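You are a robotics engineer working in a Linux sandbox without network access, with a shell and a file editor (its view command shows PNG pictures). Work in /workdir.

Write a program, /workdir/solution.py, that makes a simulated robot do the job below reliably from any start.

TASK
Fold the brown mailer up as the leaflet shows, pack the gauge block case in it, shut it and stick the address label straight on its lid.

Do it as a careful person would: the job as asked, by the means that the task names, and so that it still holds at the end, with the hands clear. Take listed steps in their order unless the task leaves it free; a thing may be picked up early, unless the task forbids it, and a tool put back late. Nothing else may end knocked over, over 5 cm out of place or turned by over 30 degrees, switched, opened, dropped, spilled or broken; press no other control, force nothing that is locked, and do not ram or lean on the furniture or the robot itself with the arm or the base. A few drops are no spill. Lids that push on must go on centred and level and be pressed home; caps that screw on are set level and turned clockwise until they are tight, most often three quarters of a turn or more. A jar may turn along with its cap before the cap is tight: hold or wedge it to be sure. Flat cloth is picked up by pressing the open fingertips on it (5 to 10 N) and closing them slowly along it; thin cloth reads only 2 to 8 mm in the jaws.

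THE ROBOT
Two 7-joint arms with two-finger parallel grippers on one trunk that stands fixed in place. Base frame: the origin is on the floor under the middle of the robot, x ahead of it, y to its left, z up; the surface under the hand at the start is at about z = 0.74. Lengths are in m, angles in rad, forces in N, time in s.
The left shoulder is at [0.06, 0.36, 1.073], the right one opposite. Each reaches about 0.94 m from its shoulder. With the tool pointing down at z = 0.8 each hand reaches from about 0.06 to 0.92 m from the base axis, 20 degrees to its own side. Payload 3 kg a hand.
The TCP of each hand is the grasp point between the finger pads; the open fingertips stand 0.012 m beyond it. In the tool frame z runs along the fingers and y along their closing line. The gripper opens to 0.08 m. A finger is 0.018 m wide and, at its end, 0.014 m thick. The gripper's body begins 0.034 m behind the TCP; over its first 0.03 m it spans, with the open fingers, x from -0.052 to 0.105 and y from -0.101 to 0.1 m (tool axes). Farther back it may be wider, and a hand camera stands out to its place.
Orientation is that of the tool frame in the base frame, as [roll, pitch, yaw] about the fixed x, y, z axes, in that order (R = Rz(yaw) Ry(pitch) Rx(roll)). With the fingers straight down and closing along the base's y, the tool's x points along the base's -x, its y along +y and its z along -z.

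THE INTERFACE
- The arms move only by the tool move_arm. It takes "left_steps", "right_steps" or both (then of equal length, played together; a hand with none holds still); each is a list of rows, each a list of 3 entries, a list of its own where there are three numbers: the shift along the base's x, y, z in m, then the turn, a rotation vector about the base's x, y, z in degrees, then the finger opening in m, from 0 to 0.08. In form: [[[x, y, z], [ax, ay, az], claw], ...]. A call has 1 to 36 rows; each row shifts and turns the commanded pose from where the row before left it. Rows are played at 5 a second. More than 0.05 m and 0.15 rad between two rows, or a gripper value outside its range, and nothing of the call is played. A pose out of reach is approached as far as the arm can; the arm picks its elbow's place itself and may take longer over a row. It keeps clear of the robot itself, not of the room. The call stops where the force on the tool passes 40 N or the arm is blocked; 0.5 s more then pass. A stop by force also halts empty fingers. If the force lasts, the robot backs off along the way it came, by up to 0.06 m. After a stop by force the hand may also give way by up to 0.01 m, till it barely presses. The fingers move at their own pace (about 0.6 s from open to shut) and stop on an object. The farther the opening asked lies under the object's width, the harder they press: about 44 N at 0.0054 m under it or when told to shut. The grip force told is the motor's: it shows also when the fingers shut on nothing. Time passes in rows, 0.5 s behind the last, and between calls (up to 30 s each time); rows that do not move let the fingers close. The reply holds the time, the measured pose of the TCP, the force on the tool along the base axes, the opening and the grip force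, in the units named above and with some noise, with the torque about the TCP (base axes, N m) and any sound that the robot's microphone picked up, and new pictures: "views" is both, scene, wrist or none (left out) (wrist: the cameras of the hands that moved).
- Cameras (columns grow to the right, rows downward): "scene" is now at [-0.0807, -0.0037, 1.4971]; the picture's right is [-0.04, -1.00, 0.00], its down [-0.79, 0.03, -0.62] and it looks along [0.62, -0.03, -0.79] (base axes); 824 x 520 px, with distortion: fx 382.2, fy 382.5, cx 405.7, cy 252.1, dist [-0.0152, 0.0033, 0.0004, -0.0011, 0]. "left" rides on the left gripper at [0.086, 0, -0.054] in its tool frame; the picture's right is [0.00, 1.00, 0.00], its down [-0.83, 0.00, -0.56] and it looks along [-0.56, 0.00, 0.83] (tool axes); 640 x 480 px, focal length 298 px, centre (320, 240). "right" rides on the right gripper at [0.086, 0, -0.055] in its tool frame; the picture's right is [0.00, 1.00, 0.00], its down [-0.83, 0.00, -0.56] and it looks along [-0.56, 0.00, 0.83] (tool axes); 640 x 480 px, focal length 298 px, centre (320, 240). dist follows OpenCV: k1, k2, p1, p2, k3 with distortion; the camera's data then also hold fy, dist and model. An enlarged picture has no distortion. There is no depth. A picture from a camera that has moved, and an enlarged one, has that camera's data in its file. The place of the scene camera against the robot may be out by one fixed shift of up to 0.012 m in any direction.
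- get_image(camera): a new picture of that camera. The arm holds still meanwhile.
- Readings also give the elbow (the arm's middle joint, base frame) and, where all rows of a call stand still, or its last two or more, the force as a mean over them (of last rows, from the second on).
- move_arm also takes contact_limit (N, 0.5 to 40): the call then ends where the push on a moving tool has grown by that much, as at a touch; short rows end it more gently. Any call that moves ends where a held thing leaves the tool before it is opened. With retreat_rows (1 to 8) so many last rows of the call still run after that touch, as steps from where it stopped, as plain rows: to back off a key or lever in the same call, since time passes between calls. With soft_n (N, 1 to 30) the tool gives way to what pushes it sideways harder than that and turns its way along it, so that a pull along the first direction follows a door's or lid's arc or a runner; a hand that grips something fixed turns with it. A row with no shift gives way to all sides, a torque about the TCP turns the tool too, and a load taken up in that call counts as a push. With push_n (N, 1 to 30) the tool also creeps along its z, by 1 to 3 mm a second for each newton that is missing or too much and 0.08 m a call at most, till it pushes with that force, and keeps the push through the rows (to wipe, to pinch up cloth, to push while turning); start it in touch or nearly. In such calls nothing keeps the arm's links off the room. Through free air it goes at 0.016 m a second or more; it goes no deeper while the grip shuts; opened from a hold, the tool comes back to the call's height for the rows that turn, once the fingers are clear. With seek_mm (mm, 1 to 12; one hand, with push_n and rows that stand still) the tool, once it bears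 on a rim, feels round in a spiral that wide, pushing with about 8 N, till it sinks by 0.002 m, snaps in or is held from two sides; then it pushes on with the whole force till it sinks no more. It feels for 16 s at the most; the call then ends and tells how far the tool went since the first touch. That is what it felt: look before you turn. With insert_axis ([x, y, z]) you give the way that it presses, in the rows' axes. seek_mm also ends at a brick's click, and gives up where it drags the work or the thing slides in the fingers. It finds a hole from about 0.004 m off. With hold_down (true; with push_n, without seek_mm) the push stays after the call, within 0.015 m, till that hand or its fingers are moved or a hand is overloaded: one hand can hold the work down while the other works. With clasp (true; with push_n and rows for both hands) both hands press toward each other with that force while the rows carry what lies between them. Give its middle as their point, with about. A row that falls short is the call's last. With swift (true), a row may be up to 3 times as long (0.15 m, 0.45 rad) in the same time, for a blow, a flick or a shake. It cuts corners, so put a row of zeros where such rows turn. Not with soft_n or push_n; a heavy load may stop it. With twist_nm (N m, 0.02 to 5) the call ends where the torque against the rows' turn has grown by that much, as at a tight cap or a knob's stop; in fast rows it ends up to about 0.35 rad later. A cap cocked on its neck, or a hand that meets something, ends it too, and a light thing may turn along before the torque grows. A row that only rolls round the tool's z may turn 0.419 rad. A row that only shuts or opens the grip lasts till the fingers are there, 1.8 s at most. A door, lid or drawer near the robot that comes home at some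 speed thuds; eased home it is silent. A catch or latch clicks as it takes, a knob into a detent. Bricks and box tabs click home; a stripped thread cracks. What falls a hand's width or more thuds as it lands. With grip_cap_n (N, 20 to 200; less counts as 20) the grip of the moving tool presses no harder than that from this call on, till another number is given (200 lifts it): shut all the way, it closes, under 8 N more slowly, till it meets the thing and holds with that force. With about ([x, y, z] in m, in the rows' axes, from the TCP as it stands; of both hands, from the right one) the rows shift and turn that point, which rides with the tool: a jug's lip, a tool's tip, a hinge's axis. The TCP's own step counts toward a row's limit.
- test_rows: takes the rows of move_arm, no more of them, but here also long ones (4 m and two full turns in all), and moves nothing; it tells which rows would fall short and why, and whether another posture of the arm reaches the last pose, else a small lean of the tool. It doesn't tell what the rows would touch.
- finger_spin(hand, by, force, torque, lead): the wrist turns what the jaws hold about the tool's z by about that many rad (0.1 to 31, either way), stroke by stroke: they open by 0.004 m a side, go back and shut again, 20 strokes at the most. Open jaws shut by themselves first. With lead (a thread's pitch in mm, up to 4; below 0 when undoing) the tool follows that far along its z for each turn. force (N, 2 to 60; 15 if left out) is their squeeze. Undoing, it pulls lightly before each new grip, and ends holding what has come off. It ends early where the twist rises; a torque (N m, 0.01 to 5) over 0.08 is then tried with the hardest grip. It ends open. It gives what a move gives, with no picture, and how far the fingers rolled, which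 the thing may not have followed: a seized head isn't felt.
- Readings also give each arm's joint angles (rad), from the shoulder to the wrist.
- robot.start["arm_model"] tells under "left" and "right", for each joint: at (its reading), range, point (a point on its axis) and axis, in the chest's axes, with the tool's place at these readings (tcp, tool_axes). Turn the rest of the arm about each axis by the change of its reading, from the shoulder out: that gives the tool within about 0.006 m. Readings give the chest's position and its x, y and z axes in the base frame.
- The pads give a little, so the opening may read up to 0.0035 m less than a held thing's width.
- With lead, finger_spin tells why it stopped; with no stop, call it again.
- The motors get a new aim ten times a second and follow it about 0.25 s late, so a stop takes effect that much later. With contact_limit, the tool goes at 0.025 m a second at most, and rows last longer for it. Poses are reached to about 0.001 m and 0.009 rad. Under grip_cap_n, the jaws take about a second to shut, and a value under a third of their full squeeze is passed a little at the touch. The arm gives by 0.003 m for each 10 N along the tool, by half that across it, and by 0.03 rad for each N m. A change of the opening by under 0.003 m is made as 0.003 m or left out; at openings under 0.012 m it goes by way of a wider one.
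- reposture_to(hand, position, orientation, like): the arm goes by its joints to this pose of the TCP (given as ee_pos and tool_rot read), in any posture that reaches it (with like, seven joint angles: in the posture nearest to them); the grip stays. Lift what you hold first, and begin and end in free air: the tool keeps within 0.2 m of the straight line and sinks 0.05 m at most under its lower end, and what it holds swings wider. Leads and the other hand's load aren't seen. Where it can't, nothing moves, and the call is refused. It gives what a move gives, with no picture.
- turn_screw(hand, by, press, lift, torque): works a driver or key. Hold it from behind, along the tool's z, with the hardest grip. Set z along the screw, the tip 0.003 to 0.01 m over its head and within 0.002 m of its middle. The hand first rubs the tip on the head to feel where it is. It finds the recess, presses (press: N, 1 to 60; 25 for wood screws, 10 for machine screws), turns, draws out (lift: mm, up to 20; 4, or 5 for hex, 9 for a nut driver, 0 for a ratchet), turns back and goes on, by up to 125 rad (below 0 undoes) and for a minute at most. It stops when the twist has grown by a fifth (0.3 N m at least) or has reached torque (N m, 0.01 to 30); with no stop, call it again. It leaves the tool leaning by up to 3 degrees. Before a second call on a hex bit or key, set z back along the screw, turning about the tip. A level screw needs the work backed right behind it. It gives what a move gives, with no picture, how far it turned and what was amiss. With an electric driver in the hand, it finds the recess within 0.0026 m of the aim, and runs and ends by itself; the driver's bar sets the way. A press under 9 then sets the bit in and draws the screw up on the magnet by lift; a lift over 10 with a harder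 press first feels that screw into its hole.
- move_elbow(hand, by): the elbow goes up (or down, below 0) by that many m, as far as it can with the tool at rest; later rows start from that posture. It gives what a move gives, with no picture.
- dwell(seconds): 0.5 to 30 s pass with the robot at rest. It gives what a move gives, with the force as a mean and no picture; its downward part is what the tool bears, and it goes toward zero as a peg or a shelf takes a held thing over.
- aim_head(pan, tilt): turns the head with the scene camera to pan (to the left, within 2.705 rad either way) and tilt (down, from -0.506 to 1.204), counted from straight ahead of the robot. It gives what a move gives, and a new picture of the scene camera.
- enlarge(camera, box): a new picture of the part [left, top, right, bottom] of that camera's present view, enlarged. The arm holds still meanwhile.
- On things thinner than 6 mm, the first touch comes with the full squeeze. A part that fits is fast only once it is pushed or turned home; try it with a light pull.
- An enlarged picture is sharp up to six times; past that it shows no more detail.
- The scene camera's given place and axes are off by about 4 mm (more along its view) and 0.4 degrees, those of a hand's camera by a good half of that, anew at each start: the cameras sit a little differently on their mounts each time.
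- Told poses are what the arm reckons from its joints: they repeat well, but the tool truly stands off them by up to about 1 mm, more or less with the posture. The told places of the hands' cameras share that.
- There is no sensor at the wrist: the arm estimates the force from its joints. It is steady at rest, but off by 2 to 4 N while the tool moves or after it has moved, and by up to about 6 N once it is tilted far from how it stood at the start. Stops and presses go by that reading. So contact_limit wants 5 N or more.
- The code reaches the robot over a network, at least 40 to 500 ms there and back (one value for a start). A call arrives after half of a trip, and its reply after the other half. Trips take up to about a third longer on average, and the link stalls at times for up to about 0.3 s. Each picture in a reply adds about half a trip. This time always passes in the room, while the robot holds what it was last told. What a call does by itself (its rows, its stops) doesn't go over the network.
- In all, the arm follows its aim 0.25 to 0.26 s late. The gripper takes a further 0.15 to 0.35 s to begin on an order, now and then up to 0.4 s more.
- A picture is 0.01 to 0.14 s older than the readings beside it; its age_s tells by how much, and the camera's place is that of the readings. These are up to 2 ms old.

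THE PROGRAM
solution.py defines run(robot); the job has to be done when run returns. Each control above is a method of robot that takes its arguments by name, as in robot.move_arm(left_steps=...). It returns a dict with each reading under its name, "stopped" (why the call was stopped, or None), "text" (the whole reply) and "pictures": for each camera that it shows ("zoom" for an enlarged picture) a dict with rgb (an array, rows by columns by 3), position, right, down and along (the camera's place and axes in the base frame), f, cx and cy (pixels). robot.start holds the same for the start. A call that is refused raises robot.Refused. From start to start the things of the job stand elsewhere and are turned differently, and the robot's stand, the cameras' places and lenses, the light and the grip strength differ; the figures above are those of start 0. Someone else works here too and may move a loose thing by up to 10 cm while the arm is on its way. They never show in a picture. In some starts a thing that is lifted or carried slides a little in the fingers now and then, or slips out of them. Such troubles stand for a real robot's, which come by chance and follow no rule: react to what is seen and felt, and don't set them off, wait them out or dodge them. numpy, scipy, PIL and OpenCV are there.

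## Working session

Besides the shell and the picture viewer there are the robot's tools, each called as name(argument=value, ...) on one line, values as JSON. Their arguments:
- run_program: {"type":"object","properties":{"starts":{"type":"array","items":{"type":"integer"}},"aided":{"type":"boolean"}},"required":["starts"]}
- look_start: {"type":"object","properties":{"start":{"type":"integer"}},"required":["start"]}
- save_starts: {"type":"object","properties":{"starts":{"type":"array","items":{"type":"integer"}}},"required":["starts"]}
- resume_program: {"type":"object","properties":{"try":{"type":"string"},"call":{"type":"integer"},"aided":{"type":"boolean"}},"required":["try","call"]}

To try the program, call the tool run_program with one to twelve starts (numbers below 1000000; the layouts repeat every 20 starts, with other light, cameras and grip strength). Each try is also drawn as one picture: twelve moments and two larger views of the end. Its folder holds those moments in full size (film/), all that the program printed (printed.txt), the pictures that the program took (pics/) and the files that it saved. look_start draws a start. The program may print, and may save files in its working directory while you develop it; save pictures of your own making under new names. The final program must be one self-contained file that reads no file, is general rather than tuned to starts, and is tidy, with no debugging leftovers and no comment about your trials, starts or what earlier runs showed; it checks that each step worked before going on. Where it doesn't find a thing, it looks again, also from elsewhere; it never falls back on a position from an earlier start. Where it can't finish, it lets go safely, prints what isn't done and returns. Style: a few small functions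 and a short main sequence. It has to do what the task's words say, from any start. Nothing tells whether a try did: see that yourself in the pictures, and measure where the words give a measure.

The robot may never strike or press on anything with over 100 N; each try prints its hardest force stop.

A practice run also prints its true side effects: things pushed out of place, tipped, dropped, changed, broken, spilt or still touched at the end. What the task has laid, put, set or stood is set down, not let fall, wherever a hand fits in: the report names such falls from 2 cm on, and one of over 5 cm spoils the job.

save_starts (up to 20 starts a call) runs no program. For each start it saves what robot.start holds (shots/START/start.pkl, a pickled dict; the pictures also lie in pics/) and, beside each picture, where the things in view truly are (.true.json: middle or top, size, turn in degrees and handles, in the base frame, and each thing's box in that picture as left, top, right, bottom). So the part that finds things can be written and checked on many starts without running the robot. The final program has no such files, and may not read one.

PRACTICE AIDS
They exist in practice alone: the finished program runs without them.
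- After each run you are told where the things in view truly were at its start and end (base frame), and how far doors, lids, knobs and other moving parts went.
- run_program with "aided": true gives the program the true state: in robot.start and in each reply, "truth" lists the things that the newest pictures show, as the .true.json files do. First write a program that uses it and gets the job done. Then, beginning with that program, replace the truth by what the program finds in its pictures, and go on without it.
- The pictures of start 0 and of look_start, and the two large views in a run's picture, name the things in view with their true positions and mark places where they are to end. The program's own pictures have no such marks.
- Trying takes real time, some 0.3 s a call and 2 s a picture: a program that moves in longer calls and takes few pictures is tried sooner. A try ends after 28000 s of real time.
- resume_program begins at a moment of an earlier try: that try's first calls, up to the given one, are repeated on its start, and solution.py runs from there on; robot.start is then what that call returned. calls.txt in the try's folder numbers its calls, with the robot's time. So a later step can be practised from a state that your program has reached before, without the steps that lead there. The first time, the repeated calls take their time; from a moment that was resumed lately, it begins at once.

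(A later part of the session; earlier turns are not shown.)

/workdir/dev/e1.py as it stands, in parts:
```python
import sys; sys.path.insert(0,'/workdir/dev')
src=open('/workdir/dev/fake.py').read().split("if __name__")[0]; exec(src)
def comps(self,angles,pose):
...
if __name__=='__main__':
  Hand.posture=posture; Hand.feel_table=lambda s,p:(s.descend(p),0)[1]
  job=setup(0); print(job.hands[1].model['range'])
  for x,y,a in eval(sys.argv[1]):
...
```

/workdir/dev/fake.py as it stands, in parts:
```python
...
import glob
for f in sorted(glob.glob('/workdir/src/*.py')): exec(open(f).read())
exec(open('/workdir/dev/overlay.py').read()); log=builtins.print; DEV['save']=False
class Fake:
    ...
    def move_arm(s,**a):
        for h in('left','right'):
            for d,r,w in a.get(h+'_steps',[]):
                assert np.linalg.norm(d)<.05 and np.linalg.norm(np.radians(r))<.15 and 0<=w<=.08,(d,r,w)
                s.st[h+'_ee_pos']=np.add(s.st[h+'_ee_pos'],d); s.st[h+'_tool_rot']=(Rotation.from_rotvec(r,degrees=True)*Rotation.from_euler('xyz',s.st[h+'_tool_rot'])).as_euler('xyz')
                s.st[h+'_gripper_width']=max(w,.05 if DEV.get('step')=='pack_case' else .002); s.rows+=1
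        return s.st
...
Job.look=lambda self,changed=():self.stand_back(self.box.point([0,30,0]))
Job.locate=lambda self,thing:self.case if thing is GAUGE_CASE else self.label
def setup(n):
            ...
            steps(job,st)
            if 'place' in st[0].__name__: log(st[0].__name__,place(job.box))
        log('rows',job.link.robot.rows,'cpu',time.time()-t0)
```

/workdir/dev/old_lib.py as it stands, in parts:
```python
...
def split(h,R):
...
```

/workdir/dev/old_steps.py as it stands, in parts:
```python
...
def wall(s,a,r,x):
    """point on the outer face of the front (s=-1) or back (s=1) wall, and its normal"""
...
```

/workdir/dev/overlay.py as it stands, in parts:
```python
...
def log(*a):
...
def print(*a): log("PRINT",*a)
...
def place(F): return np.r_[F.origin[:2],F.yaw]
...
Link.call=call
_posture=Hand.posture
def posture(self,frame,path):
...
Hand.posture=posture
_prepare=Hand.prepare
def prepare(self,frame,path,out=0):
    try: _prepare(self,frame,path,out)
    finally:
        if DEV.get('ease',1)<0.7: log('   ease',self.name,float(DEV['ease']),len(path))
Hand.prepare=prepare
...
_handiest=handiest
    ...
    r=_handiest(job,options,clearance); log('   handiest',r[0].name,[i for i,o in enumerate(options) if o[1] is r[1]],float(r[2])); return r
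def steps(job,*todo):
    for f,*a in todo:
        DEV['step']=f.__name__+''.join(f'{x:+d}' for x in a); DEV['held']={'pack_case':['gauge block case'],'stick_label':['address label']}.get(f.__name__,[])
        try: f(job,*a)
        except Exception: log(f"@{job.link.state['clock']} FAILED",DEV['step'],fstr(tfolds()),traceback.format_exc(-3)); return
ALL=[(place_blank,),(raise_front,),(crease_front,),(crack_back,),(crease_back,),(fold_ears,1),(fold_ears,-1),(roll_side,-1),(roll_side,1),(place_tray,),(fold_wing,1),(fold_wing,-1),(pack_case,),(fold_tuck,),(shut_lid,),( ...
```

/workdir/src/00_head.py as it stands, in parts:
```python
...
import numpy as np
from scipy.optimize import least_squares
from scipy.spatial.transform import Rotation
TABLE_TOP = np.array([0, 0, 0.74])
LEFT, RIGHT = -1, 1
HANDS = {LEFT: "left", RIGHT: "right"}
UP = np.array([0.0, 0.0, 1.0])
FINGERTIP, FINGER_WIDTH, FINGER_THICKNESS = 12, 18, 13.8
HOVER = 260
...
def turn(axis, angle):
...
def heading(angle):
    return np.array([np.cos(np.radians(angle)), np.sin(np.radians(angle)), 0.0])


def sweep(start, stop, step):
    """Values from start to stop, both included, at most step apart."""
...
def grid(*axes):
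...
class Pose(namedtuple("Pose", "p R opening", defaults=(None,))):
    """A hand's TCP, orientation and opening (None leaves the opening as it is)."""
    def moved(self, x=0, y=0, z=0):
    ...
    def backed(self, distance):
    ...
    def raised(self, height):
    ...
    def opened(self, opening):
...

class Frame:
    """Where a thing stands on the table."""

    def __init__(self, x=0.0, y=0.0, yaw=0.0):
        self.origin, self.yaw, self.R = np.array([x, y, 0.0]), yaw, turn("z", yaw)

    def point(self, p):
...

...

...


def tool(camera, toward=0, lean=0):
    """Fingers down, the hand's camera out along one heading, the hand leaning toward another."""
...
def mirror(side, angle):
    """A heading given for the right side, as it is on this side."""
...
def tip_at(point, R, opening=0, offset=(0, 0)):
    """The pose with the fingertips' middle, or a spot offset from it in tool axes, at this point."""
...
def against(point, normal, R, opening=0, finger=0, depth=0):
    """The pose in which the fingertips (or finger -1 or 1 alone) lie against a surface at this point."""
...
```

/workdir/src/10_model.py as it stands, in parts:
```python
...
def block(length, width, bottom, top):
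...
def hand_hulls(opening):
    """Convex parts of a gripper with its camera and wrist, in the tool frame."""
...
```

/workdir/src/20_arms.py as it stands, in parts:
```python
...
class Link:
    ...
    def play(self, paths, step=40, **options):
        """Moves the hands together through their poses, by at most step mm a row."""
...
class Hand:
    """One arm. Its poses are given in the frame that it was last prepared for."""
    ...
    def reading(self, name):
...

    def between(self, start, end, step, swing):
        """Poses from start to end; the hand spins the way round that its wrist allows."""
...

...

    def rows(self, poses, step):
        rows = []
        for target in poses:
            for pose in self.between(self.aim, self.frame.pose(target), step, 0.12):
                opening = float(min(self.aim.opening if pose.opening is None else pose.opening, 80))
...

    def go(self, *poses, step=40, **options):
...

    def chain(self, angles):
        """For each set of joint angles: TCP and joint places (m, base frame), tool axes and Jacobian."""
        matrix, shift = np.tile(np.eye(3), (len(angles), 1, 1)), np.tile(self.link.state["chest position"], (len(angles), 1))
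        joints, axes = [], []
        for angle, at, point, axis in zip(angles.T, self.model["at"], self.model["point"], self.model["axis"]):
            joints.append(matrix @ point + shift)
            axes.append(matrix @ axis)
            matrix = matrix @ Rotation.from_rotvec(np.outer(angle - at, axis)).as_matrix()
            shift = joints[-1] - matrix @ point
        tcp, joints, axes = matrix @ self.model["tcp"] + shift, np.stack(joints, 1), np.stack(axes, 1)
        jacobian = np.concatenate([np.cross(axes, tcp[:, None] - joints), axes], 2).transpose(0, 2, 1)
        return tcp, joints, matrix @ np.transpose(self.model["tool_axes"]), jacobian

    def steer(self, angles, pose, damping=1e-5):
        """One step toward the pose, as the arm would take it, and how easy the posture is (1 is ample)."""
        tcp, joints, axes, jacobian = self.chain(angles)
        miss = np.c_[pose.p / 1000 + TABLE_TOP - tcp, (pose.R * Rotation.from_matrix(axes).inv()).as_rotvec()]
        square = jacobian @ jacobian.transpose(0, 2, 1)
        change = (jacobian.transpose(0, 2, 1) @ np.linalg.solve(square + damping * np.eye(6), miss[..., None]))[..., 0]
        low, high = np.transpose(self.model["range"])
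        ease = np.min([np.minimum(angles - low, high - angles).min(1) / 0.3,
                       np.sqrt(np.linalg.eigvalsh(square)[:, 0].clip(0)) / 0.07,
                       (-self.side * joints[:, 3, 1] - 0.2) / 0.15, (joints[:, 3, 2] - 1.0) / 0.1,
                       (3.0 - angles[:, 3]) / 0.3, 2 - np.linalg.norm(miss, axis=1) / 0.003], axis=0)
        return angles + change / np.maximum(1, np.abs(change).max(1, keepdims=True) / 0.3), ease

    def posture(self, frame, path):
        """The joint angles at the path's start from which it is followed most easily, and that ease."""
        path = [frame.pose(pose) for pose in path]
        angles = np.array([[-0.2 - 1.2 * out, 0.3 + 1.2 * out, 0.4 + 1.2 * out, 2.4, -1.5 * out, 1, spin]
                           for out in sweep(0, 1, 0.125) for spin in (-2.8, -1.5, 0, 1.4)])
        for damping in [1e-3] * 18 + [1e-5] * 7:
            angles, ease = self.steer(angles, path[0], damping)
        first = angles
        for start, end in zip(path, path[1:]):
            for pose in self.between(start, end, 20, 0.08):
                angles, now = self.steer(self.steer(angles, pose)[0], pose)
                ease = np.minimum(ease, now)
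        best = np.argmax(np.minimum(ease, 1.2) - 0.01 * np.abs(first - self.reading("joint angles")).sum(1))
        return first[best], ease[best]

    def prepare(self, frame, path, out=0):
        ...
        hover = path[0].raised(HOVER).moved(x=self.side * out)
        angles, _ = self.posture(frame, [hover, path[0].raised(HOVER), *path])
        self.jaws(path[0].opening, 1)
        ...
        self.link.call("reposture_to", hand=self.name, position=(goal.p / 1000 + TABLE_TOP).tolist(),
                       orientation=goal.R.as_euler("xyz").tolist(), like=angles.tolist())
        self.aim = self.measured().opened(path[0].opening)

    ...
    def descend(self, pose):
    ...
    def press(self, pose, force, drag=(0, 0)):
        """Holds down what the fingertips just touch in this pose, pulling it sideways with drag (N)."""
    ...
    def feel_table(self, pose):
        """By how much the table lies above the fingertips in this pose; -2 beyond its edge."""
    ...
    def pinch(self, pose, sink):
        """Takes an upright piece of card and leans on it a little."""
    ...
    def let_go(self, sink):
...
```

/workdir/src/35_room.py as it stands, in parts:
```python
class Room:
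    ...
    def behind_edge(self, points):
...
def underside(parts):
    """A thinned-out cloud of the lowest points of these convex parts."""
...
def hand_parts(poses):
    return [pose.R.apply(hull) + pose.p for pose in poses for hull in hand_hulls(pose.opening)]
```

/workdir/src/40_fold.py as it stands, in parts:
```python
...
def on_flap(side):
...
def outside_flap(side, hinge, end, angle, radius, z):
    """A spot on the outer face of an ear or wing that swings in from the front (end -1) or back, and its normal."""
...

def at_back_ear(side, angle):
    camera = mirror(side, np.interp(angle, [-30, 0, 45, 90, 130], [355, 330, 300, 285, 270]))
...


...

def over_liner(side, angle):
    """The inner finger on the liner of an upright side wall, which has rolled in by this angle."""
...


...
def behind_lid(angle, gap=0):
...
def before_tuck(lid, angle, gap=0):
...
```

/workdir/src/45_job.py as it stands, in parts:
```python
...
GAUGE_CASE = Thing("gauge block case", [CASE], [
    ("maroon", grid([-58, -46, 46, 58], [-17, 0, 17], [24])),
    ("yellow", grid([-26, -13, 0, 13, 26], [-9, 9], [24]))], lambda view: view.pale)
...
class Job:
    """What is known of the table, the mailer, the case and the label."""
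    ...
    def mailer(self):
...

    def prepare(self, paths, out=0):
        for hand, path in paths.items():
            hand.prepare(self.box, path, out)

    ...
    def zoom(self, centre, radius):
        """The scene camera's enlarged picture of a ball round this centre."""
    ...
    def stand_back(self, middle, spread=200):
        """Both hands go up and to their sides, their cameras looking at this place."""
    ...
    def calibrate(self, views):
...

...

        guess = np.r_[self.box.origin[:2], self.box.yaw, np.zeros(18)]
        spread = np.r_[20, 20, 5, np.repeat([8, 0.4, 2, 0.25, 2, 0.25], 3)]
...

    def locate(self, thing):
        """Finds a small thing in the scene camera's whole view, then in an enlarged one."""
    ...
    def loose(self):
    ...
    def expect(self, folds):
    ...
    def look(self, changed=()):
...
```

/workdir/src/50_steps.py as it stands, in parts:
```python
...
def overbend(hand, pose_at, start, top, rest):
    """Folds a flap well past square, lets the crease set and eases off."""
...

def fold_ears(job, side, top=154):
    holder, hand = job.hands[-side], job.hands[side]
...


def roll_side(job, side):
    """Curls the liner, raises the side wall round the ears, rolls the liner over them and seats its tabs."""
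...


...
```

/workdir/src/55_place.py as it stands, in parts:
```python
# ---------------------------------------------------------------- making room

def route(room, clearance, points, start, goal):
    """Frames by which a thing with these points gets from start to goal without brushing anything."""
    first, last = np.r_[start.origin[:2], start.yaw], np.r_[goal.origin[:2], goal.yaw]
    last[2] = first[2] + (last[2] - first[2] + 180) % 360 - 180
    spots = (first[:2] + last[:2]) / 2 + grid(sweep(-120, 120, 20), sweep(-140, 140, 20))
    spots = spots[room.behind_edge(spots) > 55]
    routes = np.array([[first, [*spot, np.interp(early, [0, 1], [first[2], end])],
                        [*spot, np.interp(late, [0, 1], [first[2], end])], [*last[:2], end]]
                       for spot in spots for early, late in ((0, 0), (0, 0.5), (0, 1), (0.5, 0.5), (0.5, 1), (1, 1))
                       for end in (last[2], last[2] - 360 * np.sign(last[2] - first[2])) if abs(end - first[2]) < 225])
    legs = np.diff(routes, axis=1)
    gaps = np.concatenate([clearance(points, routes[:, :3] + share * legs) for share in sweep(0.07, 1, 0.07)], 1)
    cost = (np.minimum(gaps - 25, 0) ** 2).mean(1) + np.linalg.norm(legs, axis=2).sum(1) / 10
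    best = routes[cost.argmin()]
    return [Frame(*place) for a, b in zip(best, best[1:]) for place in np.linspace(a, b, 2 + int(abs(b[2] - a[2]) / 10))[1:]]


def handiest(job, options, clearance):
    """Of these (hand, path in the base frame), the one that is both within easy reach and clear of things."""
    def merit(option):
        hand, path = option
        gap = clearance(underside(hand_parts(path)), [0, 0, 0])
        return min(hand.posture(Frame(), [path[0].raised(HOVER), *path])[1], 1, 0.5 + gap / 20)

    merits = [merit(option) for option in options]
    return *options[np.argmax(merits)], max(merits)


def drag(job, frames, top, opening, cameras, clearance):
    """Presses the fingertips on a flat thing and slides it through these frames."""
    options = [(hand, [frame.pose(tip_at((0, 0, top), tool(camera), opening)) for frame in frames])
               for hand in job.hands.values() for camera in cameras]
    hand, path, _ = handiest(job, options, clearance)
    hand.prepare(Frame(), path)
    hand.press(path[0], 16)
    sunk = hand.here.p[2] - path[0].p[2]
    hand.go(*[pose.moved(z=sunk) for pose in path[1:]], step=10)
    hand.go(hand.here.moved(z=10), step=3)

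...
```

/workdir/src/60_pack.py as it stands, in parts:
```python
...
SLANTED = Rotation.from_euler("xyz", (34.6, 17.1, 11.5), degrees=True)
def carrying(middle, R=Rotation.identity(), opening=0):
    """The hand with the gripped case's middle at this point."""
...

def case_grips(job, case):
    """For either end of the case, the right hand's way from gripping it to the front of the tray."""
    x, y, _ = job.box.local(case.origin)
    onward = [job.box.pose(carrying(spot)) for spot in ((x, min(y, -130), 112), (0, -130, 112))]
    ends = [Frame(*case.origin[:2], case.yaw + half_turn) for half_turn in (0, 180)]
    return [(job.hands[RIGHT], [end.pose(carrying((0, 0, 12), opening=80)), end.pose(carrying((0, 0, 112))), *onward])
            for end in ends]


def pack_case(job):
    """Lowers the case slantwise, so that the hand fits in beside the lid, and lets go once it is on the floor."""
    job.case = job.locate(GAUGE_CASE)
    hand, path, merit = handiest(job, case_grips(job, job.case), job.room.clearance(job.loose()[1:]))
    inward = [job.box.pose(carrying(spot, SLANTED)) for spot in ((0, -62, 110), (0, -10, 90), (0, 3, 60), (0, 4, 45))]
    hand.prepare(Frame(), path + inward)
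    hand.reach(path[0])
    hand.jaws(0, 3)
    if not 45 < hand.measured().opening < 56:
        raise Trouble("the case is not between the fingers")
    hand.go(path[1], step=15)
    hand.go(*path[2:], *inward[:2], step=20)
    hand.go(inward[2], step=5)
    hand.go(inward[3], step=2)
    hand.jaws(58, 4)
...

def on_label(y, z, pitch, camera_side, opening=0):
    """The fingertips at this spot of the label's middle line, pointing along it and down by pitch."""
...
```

```bash
cd /workdir && python3 - <<'E'
import re
def sub(f,a,b,n=1):
    s=open(f).read(); assert a in s,(f,a); open(f,'w').write(s.replace(a,b) if n==0 else s.replace(a,b,n))
def cut(f,a,b,new):
    s=open(f).read(); i=s.index(a); j=s.index(b,i) if b else len(s); open(f,'w').write(s[:i]+new+s[j:])
sub('src/00_head.py','from scipy.optimize','from scipy import ndimage\nfrom scipy.optimize')
sub('src/00_head.py','''class Frame:
    """Where a thing stands on the table."""

    def __init__(self, x=0.0, y=0.0, yaw=0.0):
        self.origin, self.yaw, self.R = np.array([x, y, 0.0]), yaw, turn("z", yaw)
''','''def between(start, end, step, swing):
    """Poses after start up to end, at most step mm and swing rad apart."""
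    spin = (end.R * start.R.inv()).as_rotvec()
    count = max(np.linalg.norm(end.p - start.p) / step, np.linalg.norm(spin) / swing)
    return [Pose(start.p + share * (end.p - start.p), Rotation.from_rotvec(share * spin) * start.R, end.opening)
            for share in sweep(0, 1, 1 / max(count - 1e-3, 1))[1:]]


class Frame:
    """Where a thing stands on the table; its place is (x, y, yaw)."""

    def __init__(self, x=0.0, y=0.0, yaw=0.0):
        self.place, self.origin, self.yaw, self.R = np.array([x, y, yaw], float), np.array([x, y, 0.0]), yaw, turn("z", yaw)
''')
f='src/20_arms.py'
cut(f,'    def between(self','    def rows(self','')
sub(f,'self.between(self.aim,','between(self.aim,')
cut(f,'    def chain(self','    def prepare(self','''    def chain(self, angles):
        """For each set of joint angles: TCP and elbow (m, base frame), tool axes and Jacobian."""
        matrix, shift = np.tile(np.eye(3), (len(angles), 1, 1)), np.tile(self.link.state["chest position"], (len(angles), 1))
        joints, axes = [], []
        for angle, point, axis in zip((angles - self.model["at"]).T, self.model["point"], self.model["axis"]):
            joints.append(matrix @ point + shift)
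            axes.append(matrix @ axis)
            cross, angle = np.cross(np.eye(3), axis), angle[:, None, None]
            matrix = matrix @ (np.eye(3) + np.sin(angle) * cross + (1 - np.cos(angle)) * (cross @ cross))
            shift = joints[-1] - matrix @ point
        tcp, joints, axes = matrix @ self.model["tcp"] + shift, np.stack(joints, 1), np.stack(axes, 1)
        jacobian = np.concatenate([np.cross(axes, tcp[:, None] - joints), axes], 2).transpose(0, 2, 1)
        return tcp, joints[:, 3], matrix @ np.transpose(self.model["tool_axes"]), jacobian

    def steer(self, angles, turns, origins, pose, damping=1e-5):
        """One step toward the pose in each frame, as the arm would take it, and how easy it is there (1 is ample)."""
        tcp, elbow, axes, jacobian = self.chain(angles)
        shift, wanted = (turns @ pose.p + origins) / 1000 + TABLE_TOP - tcp, turns @ pose.R.as_matrix()
        miss = np.c_[shift, np.cross(axes, wanted, axis=1).sum(2) / 2]
        inverse = np.linalg.inv(jacobian @ jacobian.transpose(0, 2, 1) + damping * np.eye(6))
        change = (jacobian.transpose(0, 2, 1) @ (inverse @ miss[..., None]))[..., 0]
        low, high = np.transpose(self.model["range"])
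        ease = np.min([np.minimum(angles - low, high - angles).min(1) / 0.3, np.trace(inverse, axis1=1, axis2=2) ** -0.5 / 0.06,
                       (-self.side * elbow[:, 1] - 0.2) / 0.15, (elbow[:, 2] - 1.0) / 0.1, (3.0 - angles[:, 3]) / 0.3,
                       2 - np.linalg.norm(shift, axis=1) / 0.005 - np.linalg.norm(wanted - axes, axis=(1, 2)) / 0.04], axis=0)
        return angles + change / np.maximum(1, np.abs(change).max(1, keepdims=True) / 0.3), ease

    def postures(self, places, path, fineness=2):
        """For the path at each place: the joint angles from which it is followed most easily, and that ease."""
        seeds = np.array([[-0.2 - 1.2 * out, 0.3 + 1.2 * out, 0.4 + 1.2 * out, 2.4, -1.5 * out, 1, spin]
                          for out in sweep(0, 1, 0.25 / fineness) for spin in (-2.8, -1.5, 0, 1.4)])
        spots, angles = np.repeat(places, len(seeds), 0), np.tile(seeds, (len(places), 1))
        frames = Rotation.from_rotvec(np.outer(np.radians(spots[:, 2]), UP)).as_matrix(), spots * [1, 1, 0]
        for damping in [1e-3] * 15 + [1e-5] * 5:
            angles, ease = self.steer(angles, *frames, path[0], damping)
        first = angles
        for start, end in zip(path, path[1:]):
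            for pose in between(start, end, 50 / fineness, 0.2 / fineness):
                angles, now = self.steer(self.steer(angles, *frames, pose)[0], *frames, pose)
                ease = np.minimum(ease, now)
        merit = np.minimum(ease, 1.2) - 0.01 * np.abs(first - self.reading("joint angles")).sum(1)
        best = merit.reshape(len(places), -1).argmax(1) + len(seeds) * np.arange(len(places))
        return first[best], ease[best]

''')
sub(f,'angles, _ = self.posture(frame, [hover, path[0].raised(HOVER), *path])','angles, _ = self.postures([frame.place], [hover, path[0].raised(HOVER), *path])')
sub(f,'like=angles.tolist()','like=angles[0].tolist()')

f='src/40_fold.py'
cut(f,'def at_back_ear','def over_liner','''def at_ear(side, end, angle):
    """A finger on the outer face of an ear of the front (end -1) or back wall."""
    if end < 0:
        return against(*outside_flap(side, (85, 52.5), end, angle, 37, 20), tool(mirror(side, 285)), 0, 0, 0)
    camera = mirror(side, np.interp(angle, [-30, 0, 45, 90, 130], [355, 330, 300, 285, 270]))
    return against(*outside_flap(side, (85, 52.5), end, angle, 34, 26), tool(camera, camera, 28), 80, side, 10)


''')
f='src/50_steps.py'
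cut(f,'def fold_ears','def roll_side','''def fold_ear(job, side, end):
    holder, hand, pose_at = job.hands[-side], job.hands[side], partial(at_ear, side, end)
    start, top = (-32, 154) if end > 0 else (-40, 150)
    job.prepare({holder: [on_flap(-side)], hand: [pose_at(start).backed(60), *map(pose_at, sweep(start, top, 20))]})
    holder.press(on_flap(-side), 20)
    overbend(hand, pose_at, start, top, 80)
    hand.go(hand.here.moved(z=70), step=20)
    job.expect({f"{hand.name} {'back' if end > 0 else 'front'} ear": 90})


''')
f='src/45_job.py'
sub(f,'''    def prepare(self, paths, out=0):
        for hand''','''    def prepare(self, paths, out=0):
        make_room(self, list(paths.items()))
        for hand''')
sub(f,'guess = np.r_[self.box.origin[:2], self.box.yaw, np.zeros(18)]','guess = np.r_[self.box.place, np.zeros(18)]')
open('src/55_place.py','w').write('''# ---------------------------------------------------------------- making room

def thinned(path, count=12):
    return [path[int(round(i))] for i in np.linspace(0, len(path) - 1, min(count, len(path)))]


def handiest(options, clearance):
    """Of these (hand, path in the base frame), the one that is both within easy reach and clear of things."""
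    def merit(hand, path):
        gap = clearance(underside(hand_parts(thinned(path))), [0, 0, 0])
        return min(hand.postures([Frame().place], [path[0].raised(HOVER), *path])[1][0], 1, 0.3 + gap / 35)

    merits = [merit(*option) for option in options]
    return *options[np.argmax(merits)], max(merits)


def route(job, points, goal):
    """Frames by which the mailer, with these points, gets to the goal without brushing anything or tipping off."""
    first, last = job.box.place, goal.copy()
    last[2] = first[2] + (last[2] - first[2] + 180) % 360 - 180
    spots = (first[:2] + last[:2]) / 2 + grid(sweep(-120, 120, 20), sweep(-140, 140, 20))
    routes = np.array([[first, [*spot, np.interp(early, [0, 1], [first[2], end])],
                        [*spot, np.interp(late, [0, 1], [first[2], end])], [*last[:2], end]]
                       for spot in spots for early, late in ((0, 0), (0, 0.5), (0, 1), (0.5, 0.5), (0.5, 1), (1, 1))
                       for end in (last[2], last[2] - 360 * np.sign(last[2] - first[2])) if abs(end - first[2]) < 225])
    legs, clearance, gaps = np.diff(routes, axis=1), job.room.clearance(job.loose()), []
    for share in sweep(0.07, 1, 0.07):
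        places = routes[:, :3] + share * legs
        middles = places[..., :2] + 50 * np.moveaxis(heading(places[..., 2] + 90)[:2], 0, -1)
        footing = np.minimum(job.room.behind_edge(places), job.room.behind_edge(middles)) - 35
        gaps.append(np.minimum(clearance(points, places), 2 * footing))
    cost = (np.minimum(np.concatenate(gaps, 1) - 25, 0) ** 2).mean(1) + np.linalg.norm(legs, axis=2).sum(1) / 10
    best = routes[cost.argmin()]
    return [Frame(*a + share * (b - a)) for a, b in zip(best, best[1:]) if np.any(a != b)
            for share in sweep(0, 1, 1 / np.max(np.abs(b - a) / [8, 8, 2.5]))[1:]]


def in_nook(nook, camera, gap=0):
    """The shut fingers at table level in an inner corner of the flat blank's outline."""
    half = np.abs(tool(camera).apply([FINGER_WIDTH / 2, FINGER_THICKNESS, 0])[:2])
    return tip_at((*nook + np.sign(nook) * (half + gap), 0), tool(camera))


def slide_blank(job, frames):
    """Both hands cage the flat blank in opposite corners and slide it along, turning it by 65 degrees at most."""
    frames = [job.box] + [frame for frame in frames if abs(frame.yaw - job.box.yaw) < 65]
    pairs = [np.array([(-134.3, -54.3), far])[::order] * [side, 1]
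             for far in ((134.3, 54.3), (73, 197.8)) for side in HANDS for order in (1, -1)]
    nooks = max(pairs, key=lambda pair: min(frame.R.apply([*pair[0] - pair[1], 0])[1] for frame in frames))
    clearance, paths = job.room.clearance(job.loose()), {}
    for hand, nook in zip(job.hands.values(), nooks):
        _, path, _ = handiest([(hand, [job.box.pose(in_nook(nook, camera, 8)),
                                       *[frame.pose(in_nook(nook, camera, 1)) for frame in frames],
                                       frames[-1].pose(in_nook(nook, camera, 5))]) for camera in (0, 90, 180, 270)], clearance)
        hand.prepare(Frame(), path)
        paths[hand] = path
    for hand, path in paths.items():
        table = max(hand.feel_table(path[0]), 0)
        paths[hand] = [pose.moved(z=table + 1.2) for pose in path]
        hand.go(paths[hand][0], step=1)
    job.link.play({hand: path[1:2] for hand, path in paths.items()}, 2)
    job.link.play({hand: path[1:] for hand, path in paths.items()})
    job.box = frames[-1]


CARRYING_TRAY = Pose(np.array([-35, -53, 40.0]), tool(180), 30)


def carry_tray(job, frames):
    """The left hand takes the mailer along by its front wall."""
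    hand, grip = job.hands[LEFT], job.box.pose(CARRYING_TRAY)
    path = [frame.pose(CARRYING_TRAY.moved(z=6).opened(0)) for frame in (job.box, *frames)]
    hand.prepare(Frame(), [grip, *thinned(path)])
    hand.pinch(grip, 0)
    hand.go(*path, step=15)
    hand.go(hand.here.moved(z=-5.5), step=2)
    hand.let_go(0)
    job.box = frames[-1]


def better_site(job, paths, keep_off):
    """A place for the mailer where these (hand, path) are easier and clearer of things, if that is called for."""
    paths = [(hand, thinned(path)) for hand, path in paths]
    points = underside([part for _, path in paths for part in hand_parts(path)] + job.mailer().slabs)
    room, tray_room = job.room.clearance(job.loose()), job.room.clearance(keep_off)

    def ease(places):
        return np.min([hand.postures(places, [path[0].raised(HOVER), *path], 1)[1] for hand, path in paths], 0).clip(-1, 1)

    def merit(places, ease):
        gap = np.minimum(room(points, places), tray_room(underside(job.mailer().slabs), places))
        askew = np.abs((places[:, 2] + 270) % 360 - 180)
        return np.min([ease, 0.3 + np.minimum(gap, 25) / 35, (job.room.behind_edge(places) - 45) / 30, (38 - askew) / 20], 0)

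    def sites(fineness):
        return grid(job.room.edge + np.linspace(65, 305, 5 * fineness), np.linspace(-240, 160, 5 * fineness),
                    np.linspace(-114, -66, 3 * fineness))

    here = job.box.place[None]
    now = merit(here, ease(here))[0]
    if now > 0.55:
        return None
    places = sites(5)
    merits = merit(places, ndimage.zoom(ease(sites(1)).reshape(5, 5, 3), 5, order=1).ravel())
    best = np.argmax(merits - np.abs(places - [*here[0, :2], -90]) @ [3e-4, 3e-4, 2e-3])
    return places[best] if merits[best] > now + 0.12 else None


def make_room(job, paths, keep_off=()):
    """Moves the mailer to where these hand paths have room, if it can be moved as it is."""
    flat, tray = max(job.folds.values()) < 15, 75 < job.folds["front"] < 110 and job.folds["lid"] < 15
    for _ in range(6):
        goal = better_site(job, paths, keep_off) if flat or tray else None
        if goal is None:
            return
        points = underside(job.mailer().slabs + ([] if flat else hand_parts([CARRYING_TRAY])))
        (slide_blank if flat else carry_tray)(job, route(job, points, goal))
        job.look()


''')
sub('src/00_head.py','return np.array([np.cos(np.radians(angle)), np.sin(np.radians(angle)), 0.0])','return np.array([np.cos(np.radians(angle)), np.sin(np.radians(angle)), 0 * angle])')
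f='src/60_pack.py'
cut(f,'def case_grips','    hand.prepare(Frame(), path + inward)','''def case_grips(job, case):
    """For either end of the case, the right hand's way from gripping it to the front of the tray."""
    goal, options = job.box.point([0, -130, 0]), []
    for half_turn in (0, 180):
        first = np.r_[case.origin[:2], (case.yaw + half_turn + 130) % 360 - 130]
        way = [Frame(*place).pose(carrying((0, 0, 112))) for place in np.linspace(first, [*goal[:2], job.box.yaw], 6)]
        options.append((job.hands[RIGHT], [Frame(*first).pose(carrying((0, 0, 12), opening=80)), *way]))
    return options


def pack_case(job):
    """Lowers the case slantwise, so that the hand fits in beside the lid, and lets go once it is on the floor."""
    job.case = job.locate(GAUGE_CASE)
    inward = [carrying(spot, SLANTED) for spot in ((0, -62, 110), (0, -10, 90), (0, 3, 60), (0, 4, 45))]
    left, right = job.hands.values()
    picking = hand_parts([job.label.pose(on_label(y, 75, 35, LEFT)) for y in (-60, -28)])
    make_room(job, [(right, [carrying((0, -130, 112)), *inward]),
                    (left, [behind_lid(0, 5).backed(60), *map(behind_lid, sweep(0, 97, 20))]),
                    (right, [before_tuck(2, 66, 5).backed(60), before_tuck(2, 110), before_tuck(73, 105)])],
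              [job.case.point(block(330, 220, 0, 200)), *picking[:2]])
    hand, path, merit = handiest(case_grips(job, job.case), job.room.clearance(job.loose()[1:]))
    inward = [job.box.pose(pose) for pose in inward]
''')
sub(f,'handiest(job, options,','handiest(options,')
f='dev/overlay.py'
cut(f,'_posture=Hand.posture','_prepare=Hand.prepare','''_postures=Hand.postures
def postures(self,*a):
    q,e=_postures(self,*a); DEV['ease']=e[0]; return q,e
Hand.postures=postures
_site=better_site
def better_site(job,*a):
    r=_site(job,*a)
    if r is not None: log('   site',DEV.get('step'),job.box.place,'->',r,*DEV.pop('merits',()))
    return r
''')
cut(f,'def handiest(','def steps(','''def handiest(options,clearance):
    r=_handiest(options,clearance); log('   handiest',r[0].name,[i for i,o in enumerate(options) if o[1] is r[1]],float(r[2])); return r
''')
sub(f,"if DEV.get('ease',1)<0.7: log('   ease',self.name","if DEV.get('ease',1)<0.5: log('   ease',DEV.get('step'),self.name")
cut(f,'ALL=[',None,'ALL=[(raise_front,),(crease_front,),(crack_back,),(crease_back,),(fold_ear,1,1),(fold_ear,1,-1),(fold_ear,-1,1),(fold_ear,-1,-1),(roll_side,-1),(roll_side,1),(fold_wing,1),(fold_wing,-1),(pack_case,),(fold_tuck,),(shut_lid,),(stick_label,),(press_label,)]\n')
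sub('dev/fake.py',"for f in sorted(glob.glob('/workdir/src/*.py')): exec(open(f).read())","for f in sorted(glob.glob('/workdir/src/*.py')): exec(open(f).read().replace('    return places[best] if','    DEV[\"merits\"]=np.round([now,merits[best]],2).tolist()\\n    if merits[best]<.5: log(\"   tight\",DEV[\"step\"],*DEV[\"merits\"])\\n    return places[best] if'))")
sub('dev/fake.py',"            if 'place' in st[0].__name__: log(st[0].__name__,place(job.box))\n","")
sub('dev/fake.py',"Job.locate=","Hand.feel_table=lambda s,p:(s.descend(p),0)[1]\nJob.locate=")
E
time python3 dev/fake.py 0 6 11 | sed 's/PRINT //'
```

```text
===== 0 edge 298.0 [ 465.6  -40.5 -104.1]
@0 FAILED crack_back  Traceback (most recent call last):
  File "<string>", line 84, in better_site
  File "<string>", line 68, in hand_parts
  File "<string>", line 70, in hand_hulls
TypeError: unsupported operand type(s) for /: 'NoneType' and 'int'

   site crease_back [ 465.6  -40.5 -104.1] -> [ 373.   -23.3 -103.7] -0.65 0.65
   site fold_ear+1+1 [ 373.   -23.3 -103.7] -> [443. 110. -90.] 0.19 0.56
   site fold_ear-1+1 [443. 110. -90.] -> [443.  160.  -79.7] -1.07 0.58
   site fold_ear-1-1 [443.  160.  -79.7] -> [453.   60.  -86.6] 0.25 0.7
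   site pack_case [453.   60.  -86.6] -> [383.  60. -66.] -0.17 0.7
@0 FAILED pack_case  Traceback (most recent call last):
  File "<string>", line 119, in make_room
  File "<string>", line 74, in carry_tray
  File "<string>", line 174, in pinch
Trouble: the card is not between the fingers

   site shut_lid [453.   60.  -86.6] -> [453.   60.  -69.4] 0.42 0.87
   handiest left [0] 1.0
rows 2096 cpu 13.644190073013306
===== 6 edge 248.0 [ 374.8  -30.6 -120.9]
   site raise_front [ 374.8  -30.6 -120.9] -> [423.  -40.  -79.7] 0.36 0.88
   handiest left [1] 1.0
   handiest right [0] 0.7312347936145807
@0 FAILED crack_back  Traceback (most recent call last):
  File "<string>", line 84, in better_site
  File "<string>", line 68, in hand_parts
  File "<string>", line 70, in hand_hulls
TypeError: unsupported operand type(s) for /: 'NoneType' and 'int'

   site crease_back [423.  -40.  -79.7] -> [ 333.  -40. -114.] -2.43 0.7
   site fold_ear+1+1 [ 333.  -40. -114.] -> [393. -40. -90.] -0.77 0.52
   site fold_ear-1+1 [393. -40. -90.] -> [413. 160. -90.] -1.34 0.59
   site fold_ear-1-1 [413. 160. -90.] -> [473.   26.7 -69.4] 0.05 0.77
   site roll_side-1 [473.   26.7 -69.4] -> [443. -40. -90.] 0.35 0.71
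   site pack_case [443. -40. -90.] -> [443. -40. -66.] 0.31 0.7
@0 FAILED pack_case  Traceback (most recent call last):
  File "<string>", line 119, in make_room
  File "<string>", line 74, in carry_tray
  File "<string>", line 174, in pinch
Trouble: the card is not between the fingers

   site shut_lid [443. -40. -90.] -> [443.  -40.  -69.4] 0.3 0.87
   handiest left [0] 0.421915160312459
   ease stick_label left 0.421915160312459 10
rows 2261 cpu 19.50165629386902
===== 11 edge 302.0 [491.6 -11.2  73.6]
   site raise_front [491.6 -11.2  73.6] -> [487.   60.  -79.7] -6.28 0.9
   handiest left [1] -0.09122854471206665
   handiest right [3] -0.22765713930130005
   site raise_front [405.8   1.9   9.3] -> [487.   60.  -79.7] -3.07 0.9
   handiest left [3] -0.8045980298480598
   ease raise_front left -0.8045980298480595 29
   handiest right [0] 1.0
   site raise_front [391.8   8.4 -55. ] -> [487.   60.  -79.7] 0.15 0.9
   handiest left [3] -0.21774235582944568
   ease raise_front left -0.21774235582923845 19
   handiest right [0] 1.0
@0 FAILED crack_back  Traceback (most recent call last):
  File "<string>", line 84, in better_site
  File "<string>", line 68, in hand_parts
  File "<string>", line 70, in hand_hulls
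TypeError: unsupported operand type(s) for /: 'NoneType' and 'int'

   site crease_back [487.   60.  -79.7] -> [ 397.    43.3 -110.6] -2.39 0.81
   site fold_ear+1+1 [ 397.    43.3 -110.6] -> [417.   43.3 -90. ] -0.26 0.54
   site fold_ear+1-1 [417.   43.3 -90. ] -> [457.   10.  -93.4] 0.51 0.68
   site fold_ear-1+1 [457.   10.  -93.4] -> [417.  -23.3 -90. ] -0.64 0.55
   site fold_ear-1-1 [417.  -23.3 -90. ] -> [607.   -6.7 -72.9] 0.52 0.96
   site roll_side-1 [607.   -6.7 -72.9] -> [607.  -40.  -69.4] -0.03 0.87
   site fold_wing-1 [607.  -40.  -69.4] -> [547. -40. -90.] 0.44 1.0
   site pack_case [547. -40. -90.] -> [427.   -6.7 -66. ] -1.66 0.69
@0 FAILED pack_case  Traceback (most recent call last):
  File "<string>", line 119, in make_room
  File "<string>", line 74, in carry_tray
  File "<string>", line 174, in pinch
Trouble: the card is not between the fingers

   site shut_lid [547. -40. -90.] -> [487.  -40.  -69.4] -1.0 0.87
   handiest left [0] 0.9165975730582798
rows 2577 cpu 28.08416223526001
real	1m2.442s
user	0m56.241s
sys	0m3.684s
```

```bash
cd /workdir && python3 - <<'E'
exec(open('/dev/stdin').read()) if 0 else None
open('dev/ed.py','w').write('''def sub(f,a,b,n=1):
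    f='/workdir/'+f; s=open(f).read(); assert a in s,(f,a); open(f,'w').write(s.replace(a,b) if n==0 else s.replace(a,b,n))
def cut(f,a,b,new):
    f='/workdir/'+f; s=open(f).read(); i=s.index(a); j=s.index(b,i) if b else len(s); open(f,'w').write(s[:i]+new+s[j:])
''')
exec(open('dev/ed.py').read())
sub('src/35_room.py','hand_hulls(pose.opening)','hand_hulls(pose.opening or 0)')
sub('src/20_arms.py','sweep(0, 1, 0.25 / fineness)','sweep(0, 1, 0.125)')
sub('src/20_arms.py','/ 0.005 - np.linalg.norm(wanted - axes, axis=(1, 2)) / 0.04','/ 0.01 - np.linalg.norm(wanted - axes, axis=(1, 2)) / 0.08')
sub('dev/fake.py',"max(w,.05 if DEV.get('step')=='pack_case' else .002)","max(w,.05 if DEV.get('step')=='pack_case' and h=='right' else .002)")
E
cat > dev/why.py <<'E'
import sys; sys.path.insert(0,'/workdir/dev')
exec(open('/workdir/dev/fake.py').read().split("if __name__")[0])
def comps(self,angles,pose):
    tcp,el,axes,jac=self.chain(angles[None]); a=angles[None]
    low,high=np.transpose(self.model['range']); lim=np.minimum(a-low,high-a)[0]/0.3
    return dict(**{f'q{i+1}':lim[i] for i in range(7)},sing=np.trace(np.linalg.inv(jac[0]@jac[0].T+1e-5*np.eye(6)))**-.5/.06,out=(-self.side*el[0,1]-.2)/.15,up=(el[0,2]-1)/.1,flex=(3-angles[3])/.3,miss=2-np.linalg.norm(pose.p/1000+TABLE_TOP-tcp[0])/.01-np.linalg.norm(pose.R.as_matrix()-axes[0])/.08)
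def why(self,frame,path,fin=2):
    q,e=_postures(self,[frame.place],path,fin); path=[frame.pose(p) for p in path]; worst=(9,); a=q; I=(np.eye(3)[None],np.zeros((1,3)))
    for i,(s,t) in enumerate(zip(path,path[1:])):
        for p in between(s,t,50/fin,.2/fin):
            a,_=self.steer(a,*I,p); c=comps(self,a[0],p); a,_=self.steer(a,*I,p); k=min(c,key=c.get)
            if c[k]<worst[0]: worst=(round(c[k],2),k,i,np.round(a[0],2).tolist(),p.p)
    return round(e[0],2),*worst[1:]
E
cat > dev/e5.py <<'E'
exec(open('/workdir/dev/why.py').read())
job=setup(0)
for side in (-1,):
  path=[at_ear(side,1,-32).backed(60)]+[at_ear(side,1,a) for a in sweep(-32,154,20)]; path=[path[0].raised(HOVER)]+path
  for pl in [(443,110,-90),(443,0,-90),(443,-100,-90),(400,0,-80),(400,0,-105),(500,0,-90)]:
    print(pl,*why(job.hands[side],Frame(*pl),path),'|',*why(job.hands[side],Frame(*pl),path,1)[:3])
_h=_handiest
def handiest(options,clearance):
    r=_h(options,clearance)
    if r[2]<.5:
        for h,p in options: print(h.name,*why(h,Frame(),[p[0].raised(HOVER)]+p),clearance(underside(hand_parts(thinned(p))),[0,0,0]))
    return r
job=setup(11); steps(job,ALL[0])
E
python3 dev/e5.py | sed 's/PRINT //'
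```

```text
(443, 110, -90) 1.11 q7 10 [-1.19, 1.09, 1.18, 2.66, -2.27, 0.97, 1.74] [457.5 226.   36.6] | 1.08 flex 9
(443, 0, -90) 0.88 q7 10 [-0.9, 1.32, 1.24, 2.54, -2.21, 1.25, 1.81] [457.5 116.   36.6] | 0.88 up 1
(443, -100, -90) 0.64 up 1 [-0.69, 1.5, 1.2, 1.97, -1.52, 0.73, -0.28] [572.1  15.8  36.6] | 0.65 up 1
(400, 0, -80) 0.35 q7 10 [-0.94, 1.55, 1.26, 2.69, -2.29, 1.6, 1.97] [394.1 116.8  36.6] | 0.31 up 11
(400, 0, -105) 1.08 up 1 [-0.8, 1.35, 1.14, 2.08, -1.22, 0.69, -0.74] [554.6  78.5  36.6] | 1.08 up 1
(500, 0, -90) 0.86 up 1 [-0.83, 1.43, 1.16, 1.94, -1.29, 0.7, -0.58] [629.1 115.8  36.6] | 0.87 up 1
   site raise_front [491.6 -11.2  73.6] -> [467.   43.3 -90. ] -6.28 1.0
left 0.63 flex 0 [-1.15, 1.41, 1.62, 2.81, -1.47, 1.43, -0.21] [306.2 137.  136. ] -20.539501
left 0.63 flex 0 [-1.18, 1.16, 1.64, 2.81, -1.37, 1.21, 1.32] [312.2 140.2 136. ] -20.539501
left -0.43 out 26 [-1.75, -0.66, 2.31, 2.52, 1.32, 0.49, -0.4] [444.8 234.4  12. ] 30.0895
left 0.66 flex 0 [-1.16, 1.45, 1.61, 2.8, -1.49, 1.47, -1.79] [312.2 140.2 136. ] -20.539501
right 1.06 flex 28 [-0.73, 1.22, 1.18, 2.68, -1.76, 1.08, -1.37] [268.3 -85.6  12. ] -25.3145
right -0.27 out 27 [-1.47, -0.43, 2.68, 2.69, 1.23, 0.2, 1.43] [266.2 -77.   12. ] -20.539501
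right 1.05 flex 28 [-0.76, 1.29, 1.19, 2.68, -1.79, 1.16, 1.76] [268.3 -85.6  12. ] -25.3145
right 1.1 flex 28 [-0.48, 0.83, 1.05, 2.67, -1.6, 0.69, 0.26] [262.8 -81.6  12. ] -18.468
   site raise_front [403.1  10.3   9.2] -> [427.   26.7 -90. ] -3.06 1.0
left -0.08 flex 0 [-1.56, 1.45, 1.65, 3.02, -1.48, 1.46, -1.52] [279.2 212.7 136. ] -42.343002
left -0.09 flex 0 [-1.53, 1.4, 1.66, 3.02, -1.46, 1.41, 0.07] [275.3 207.2 136. ] -40.2715
left -0.11 flex 0 [-1.59, 1.17, 1.74, 3.03, -1.36, 1.19, 1.59] [279.2 212.7 136. ] -42.343002
left -0.5 out 27 [-1.83, -0.76, 2.32, 2.31, 1.17, 0.58, 0.16] [511.5 197.4  12. ] -4.775
   ease raise_front left -0.49848273198753423 29
   site raise_front [390.6   6.9 -55.3] -> [427.   26.7 -90. ] 0.16 1.0
```

```bash
cd /workdir && cat > dev/map.py <<'E'
def draw_map(job,trail=(),hands=(),title=''):
    H=job.room.heights; S=2
    im=cv2.resize(np.uint8(255-np.clip(H,0,200))[::-1,::-1],None,fx=S,fy=S,interpolation=cv2.INTER_NEAREST); im=cv2.cvtColor(im,cv2.COLOR_GRAY2BGR)
    P=lambda p:np.int32(np.c_[(650-p.reshape(-1,3)[:,1])/5*S,(1000-p.reshape(-1,3)[:,0])/5*S])
    def poly(s,c): cv2.polylines(im,[cv2.convexHull(P(s))],True,c,1)
    for s in job.loose(): poly(s,(0,140,0))
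    cv2.polylines(im,[P(np.array([[job.room.edge+job.room.slant*y,y,0] for y in(-700,600)]))],False,(0,0,0))
    for k,(F,slabs) in enumerate(trail):
        for s in slabs: poly(F.point(s),[(0,0,255),(255,0,0),(0,180,255),(200,0,200)][k%4])
    for s in hands: poly(s,(120,120,0))
    im=im[40:340,80:500].copy(); cv2.putText(im,title,(4,16),0,.6,(0,0,0),2); return im
E
cat > dev/e6.py <<'E'
exec(open('/workdir/dev/why.py').read()); exec(open('/workdir/dev/map.py').read())
ims=[]
for n in (11,18):
    job=setup(n); trail=[(job.box,job.mailer().slabs)]
    Job.look=lambda self,changed=():(self.stand_back(self.box.point([0,30,0])),trail.append((self.box,self.mailer().slabs)))
    steps(job,ALL[0]); ims.append(draw_map(job,trail[:-1],title=str(n)))
cv2.imwrite('/workdir/dev/m.png',cv2.resize(np.hstack(ims),None,fx=1.6,fy=1.6))
E
python3 dev/e6.py | sed 's/PRINT //' | tail -12
```

```text
   ease raise_front left -0.49848273198753423 29
   handiest right [0] 1.0
   site raise_front [390.6   6.9 -55.3] -> [427.   26.7 -90. ] 0.16 1.0
   handiest left [0] 0.7815236689096776
   handiest right [0] 1.0
   site raise_front [491.4  65.4 126.1] -> [477.  -23.3 -90. ] -5.3 1.0
   handiest left [1] -0.28389719454401646
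   ease raise_front left -0.2838971945440185 29
   handiest right [1] 1.0
   site raise_front [413.2  25.6 190.6] -> [427. -40. -90.] -2.07 1.0
   handiest left [1] -0.5597000122070312
   handiest right [2] 0.7250626631851261
```

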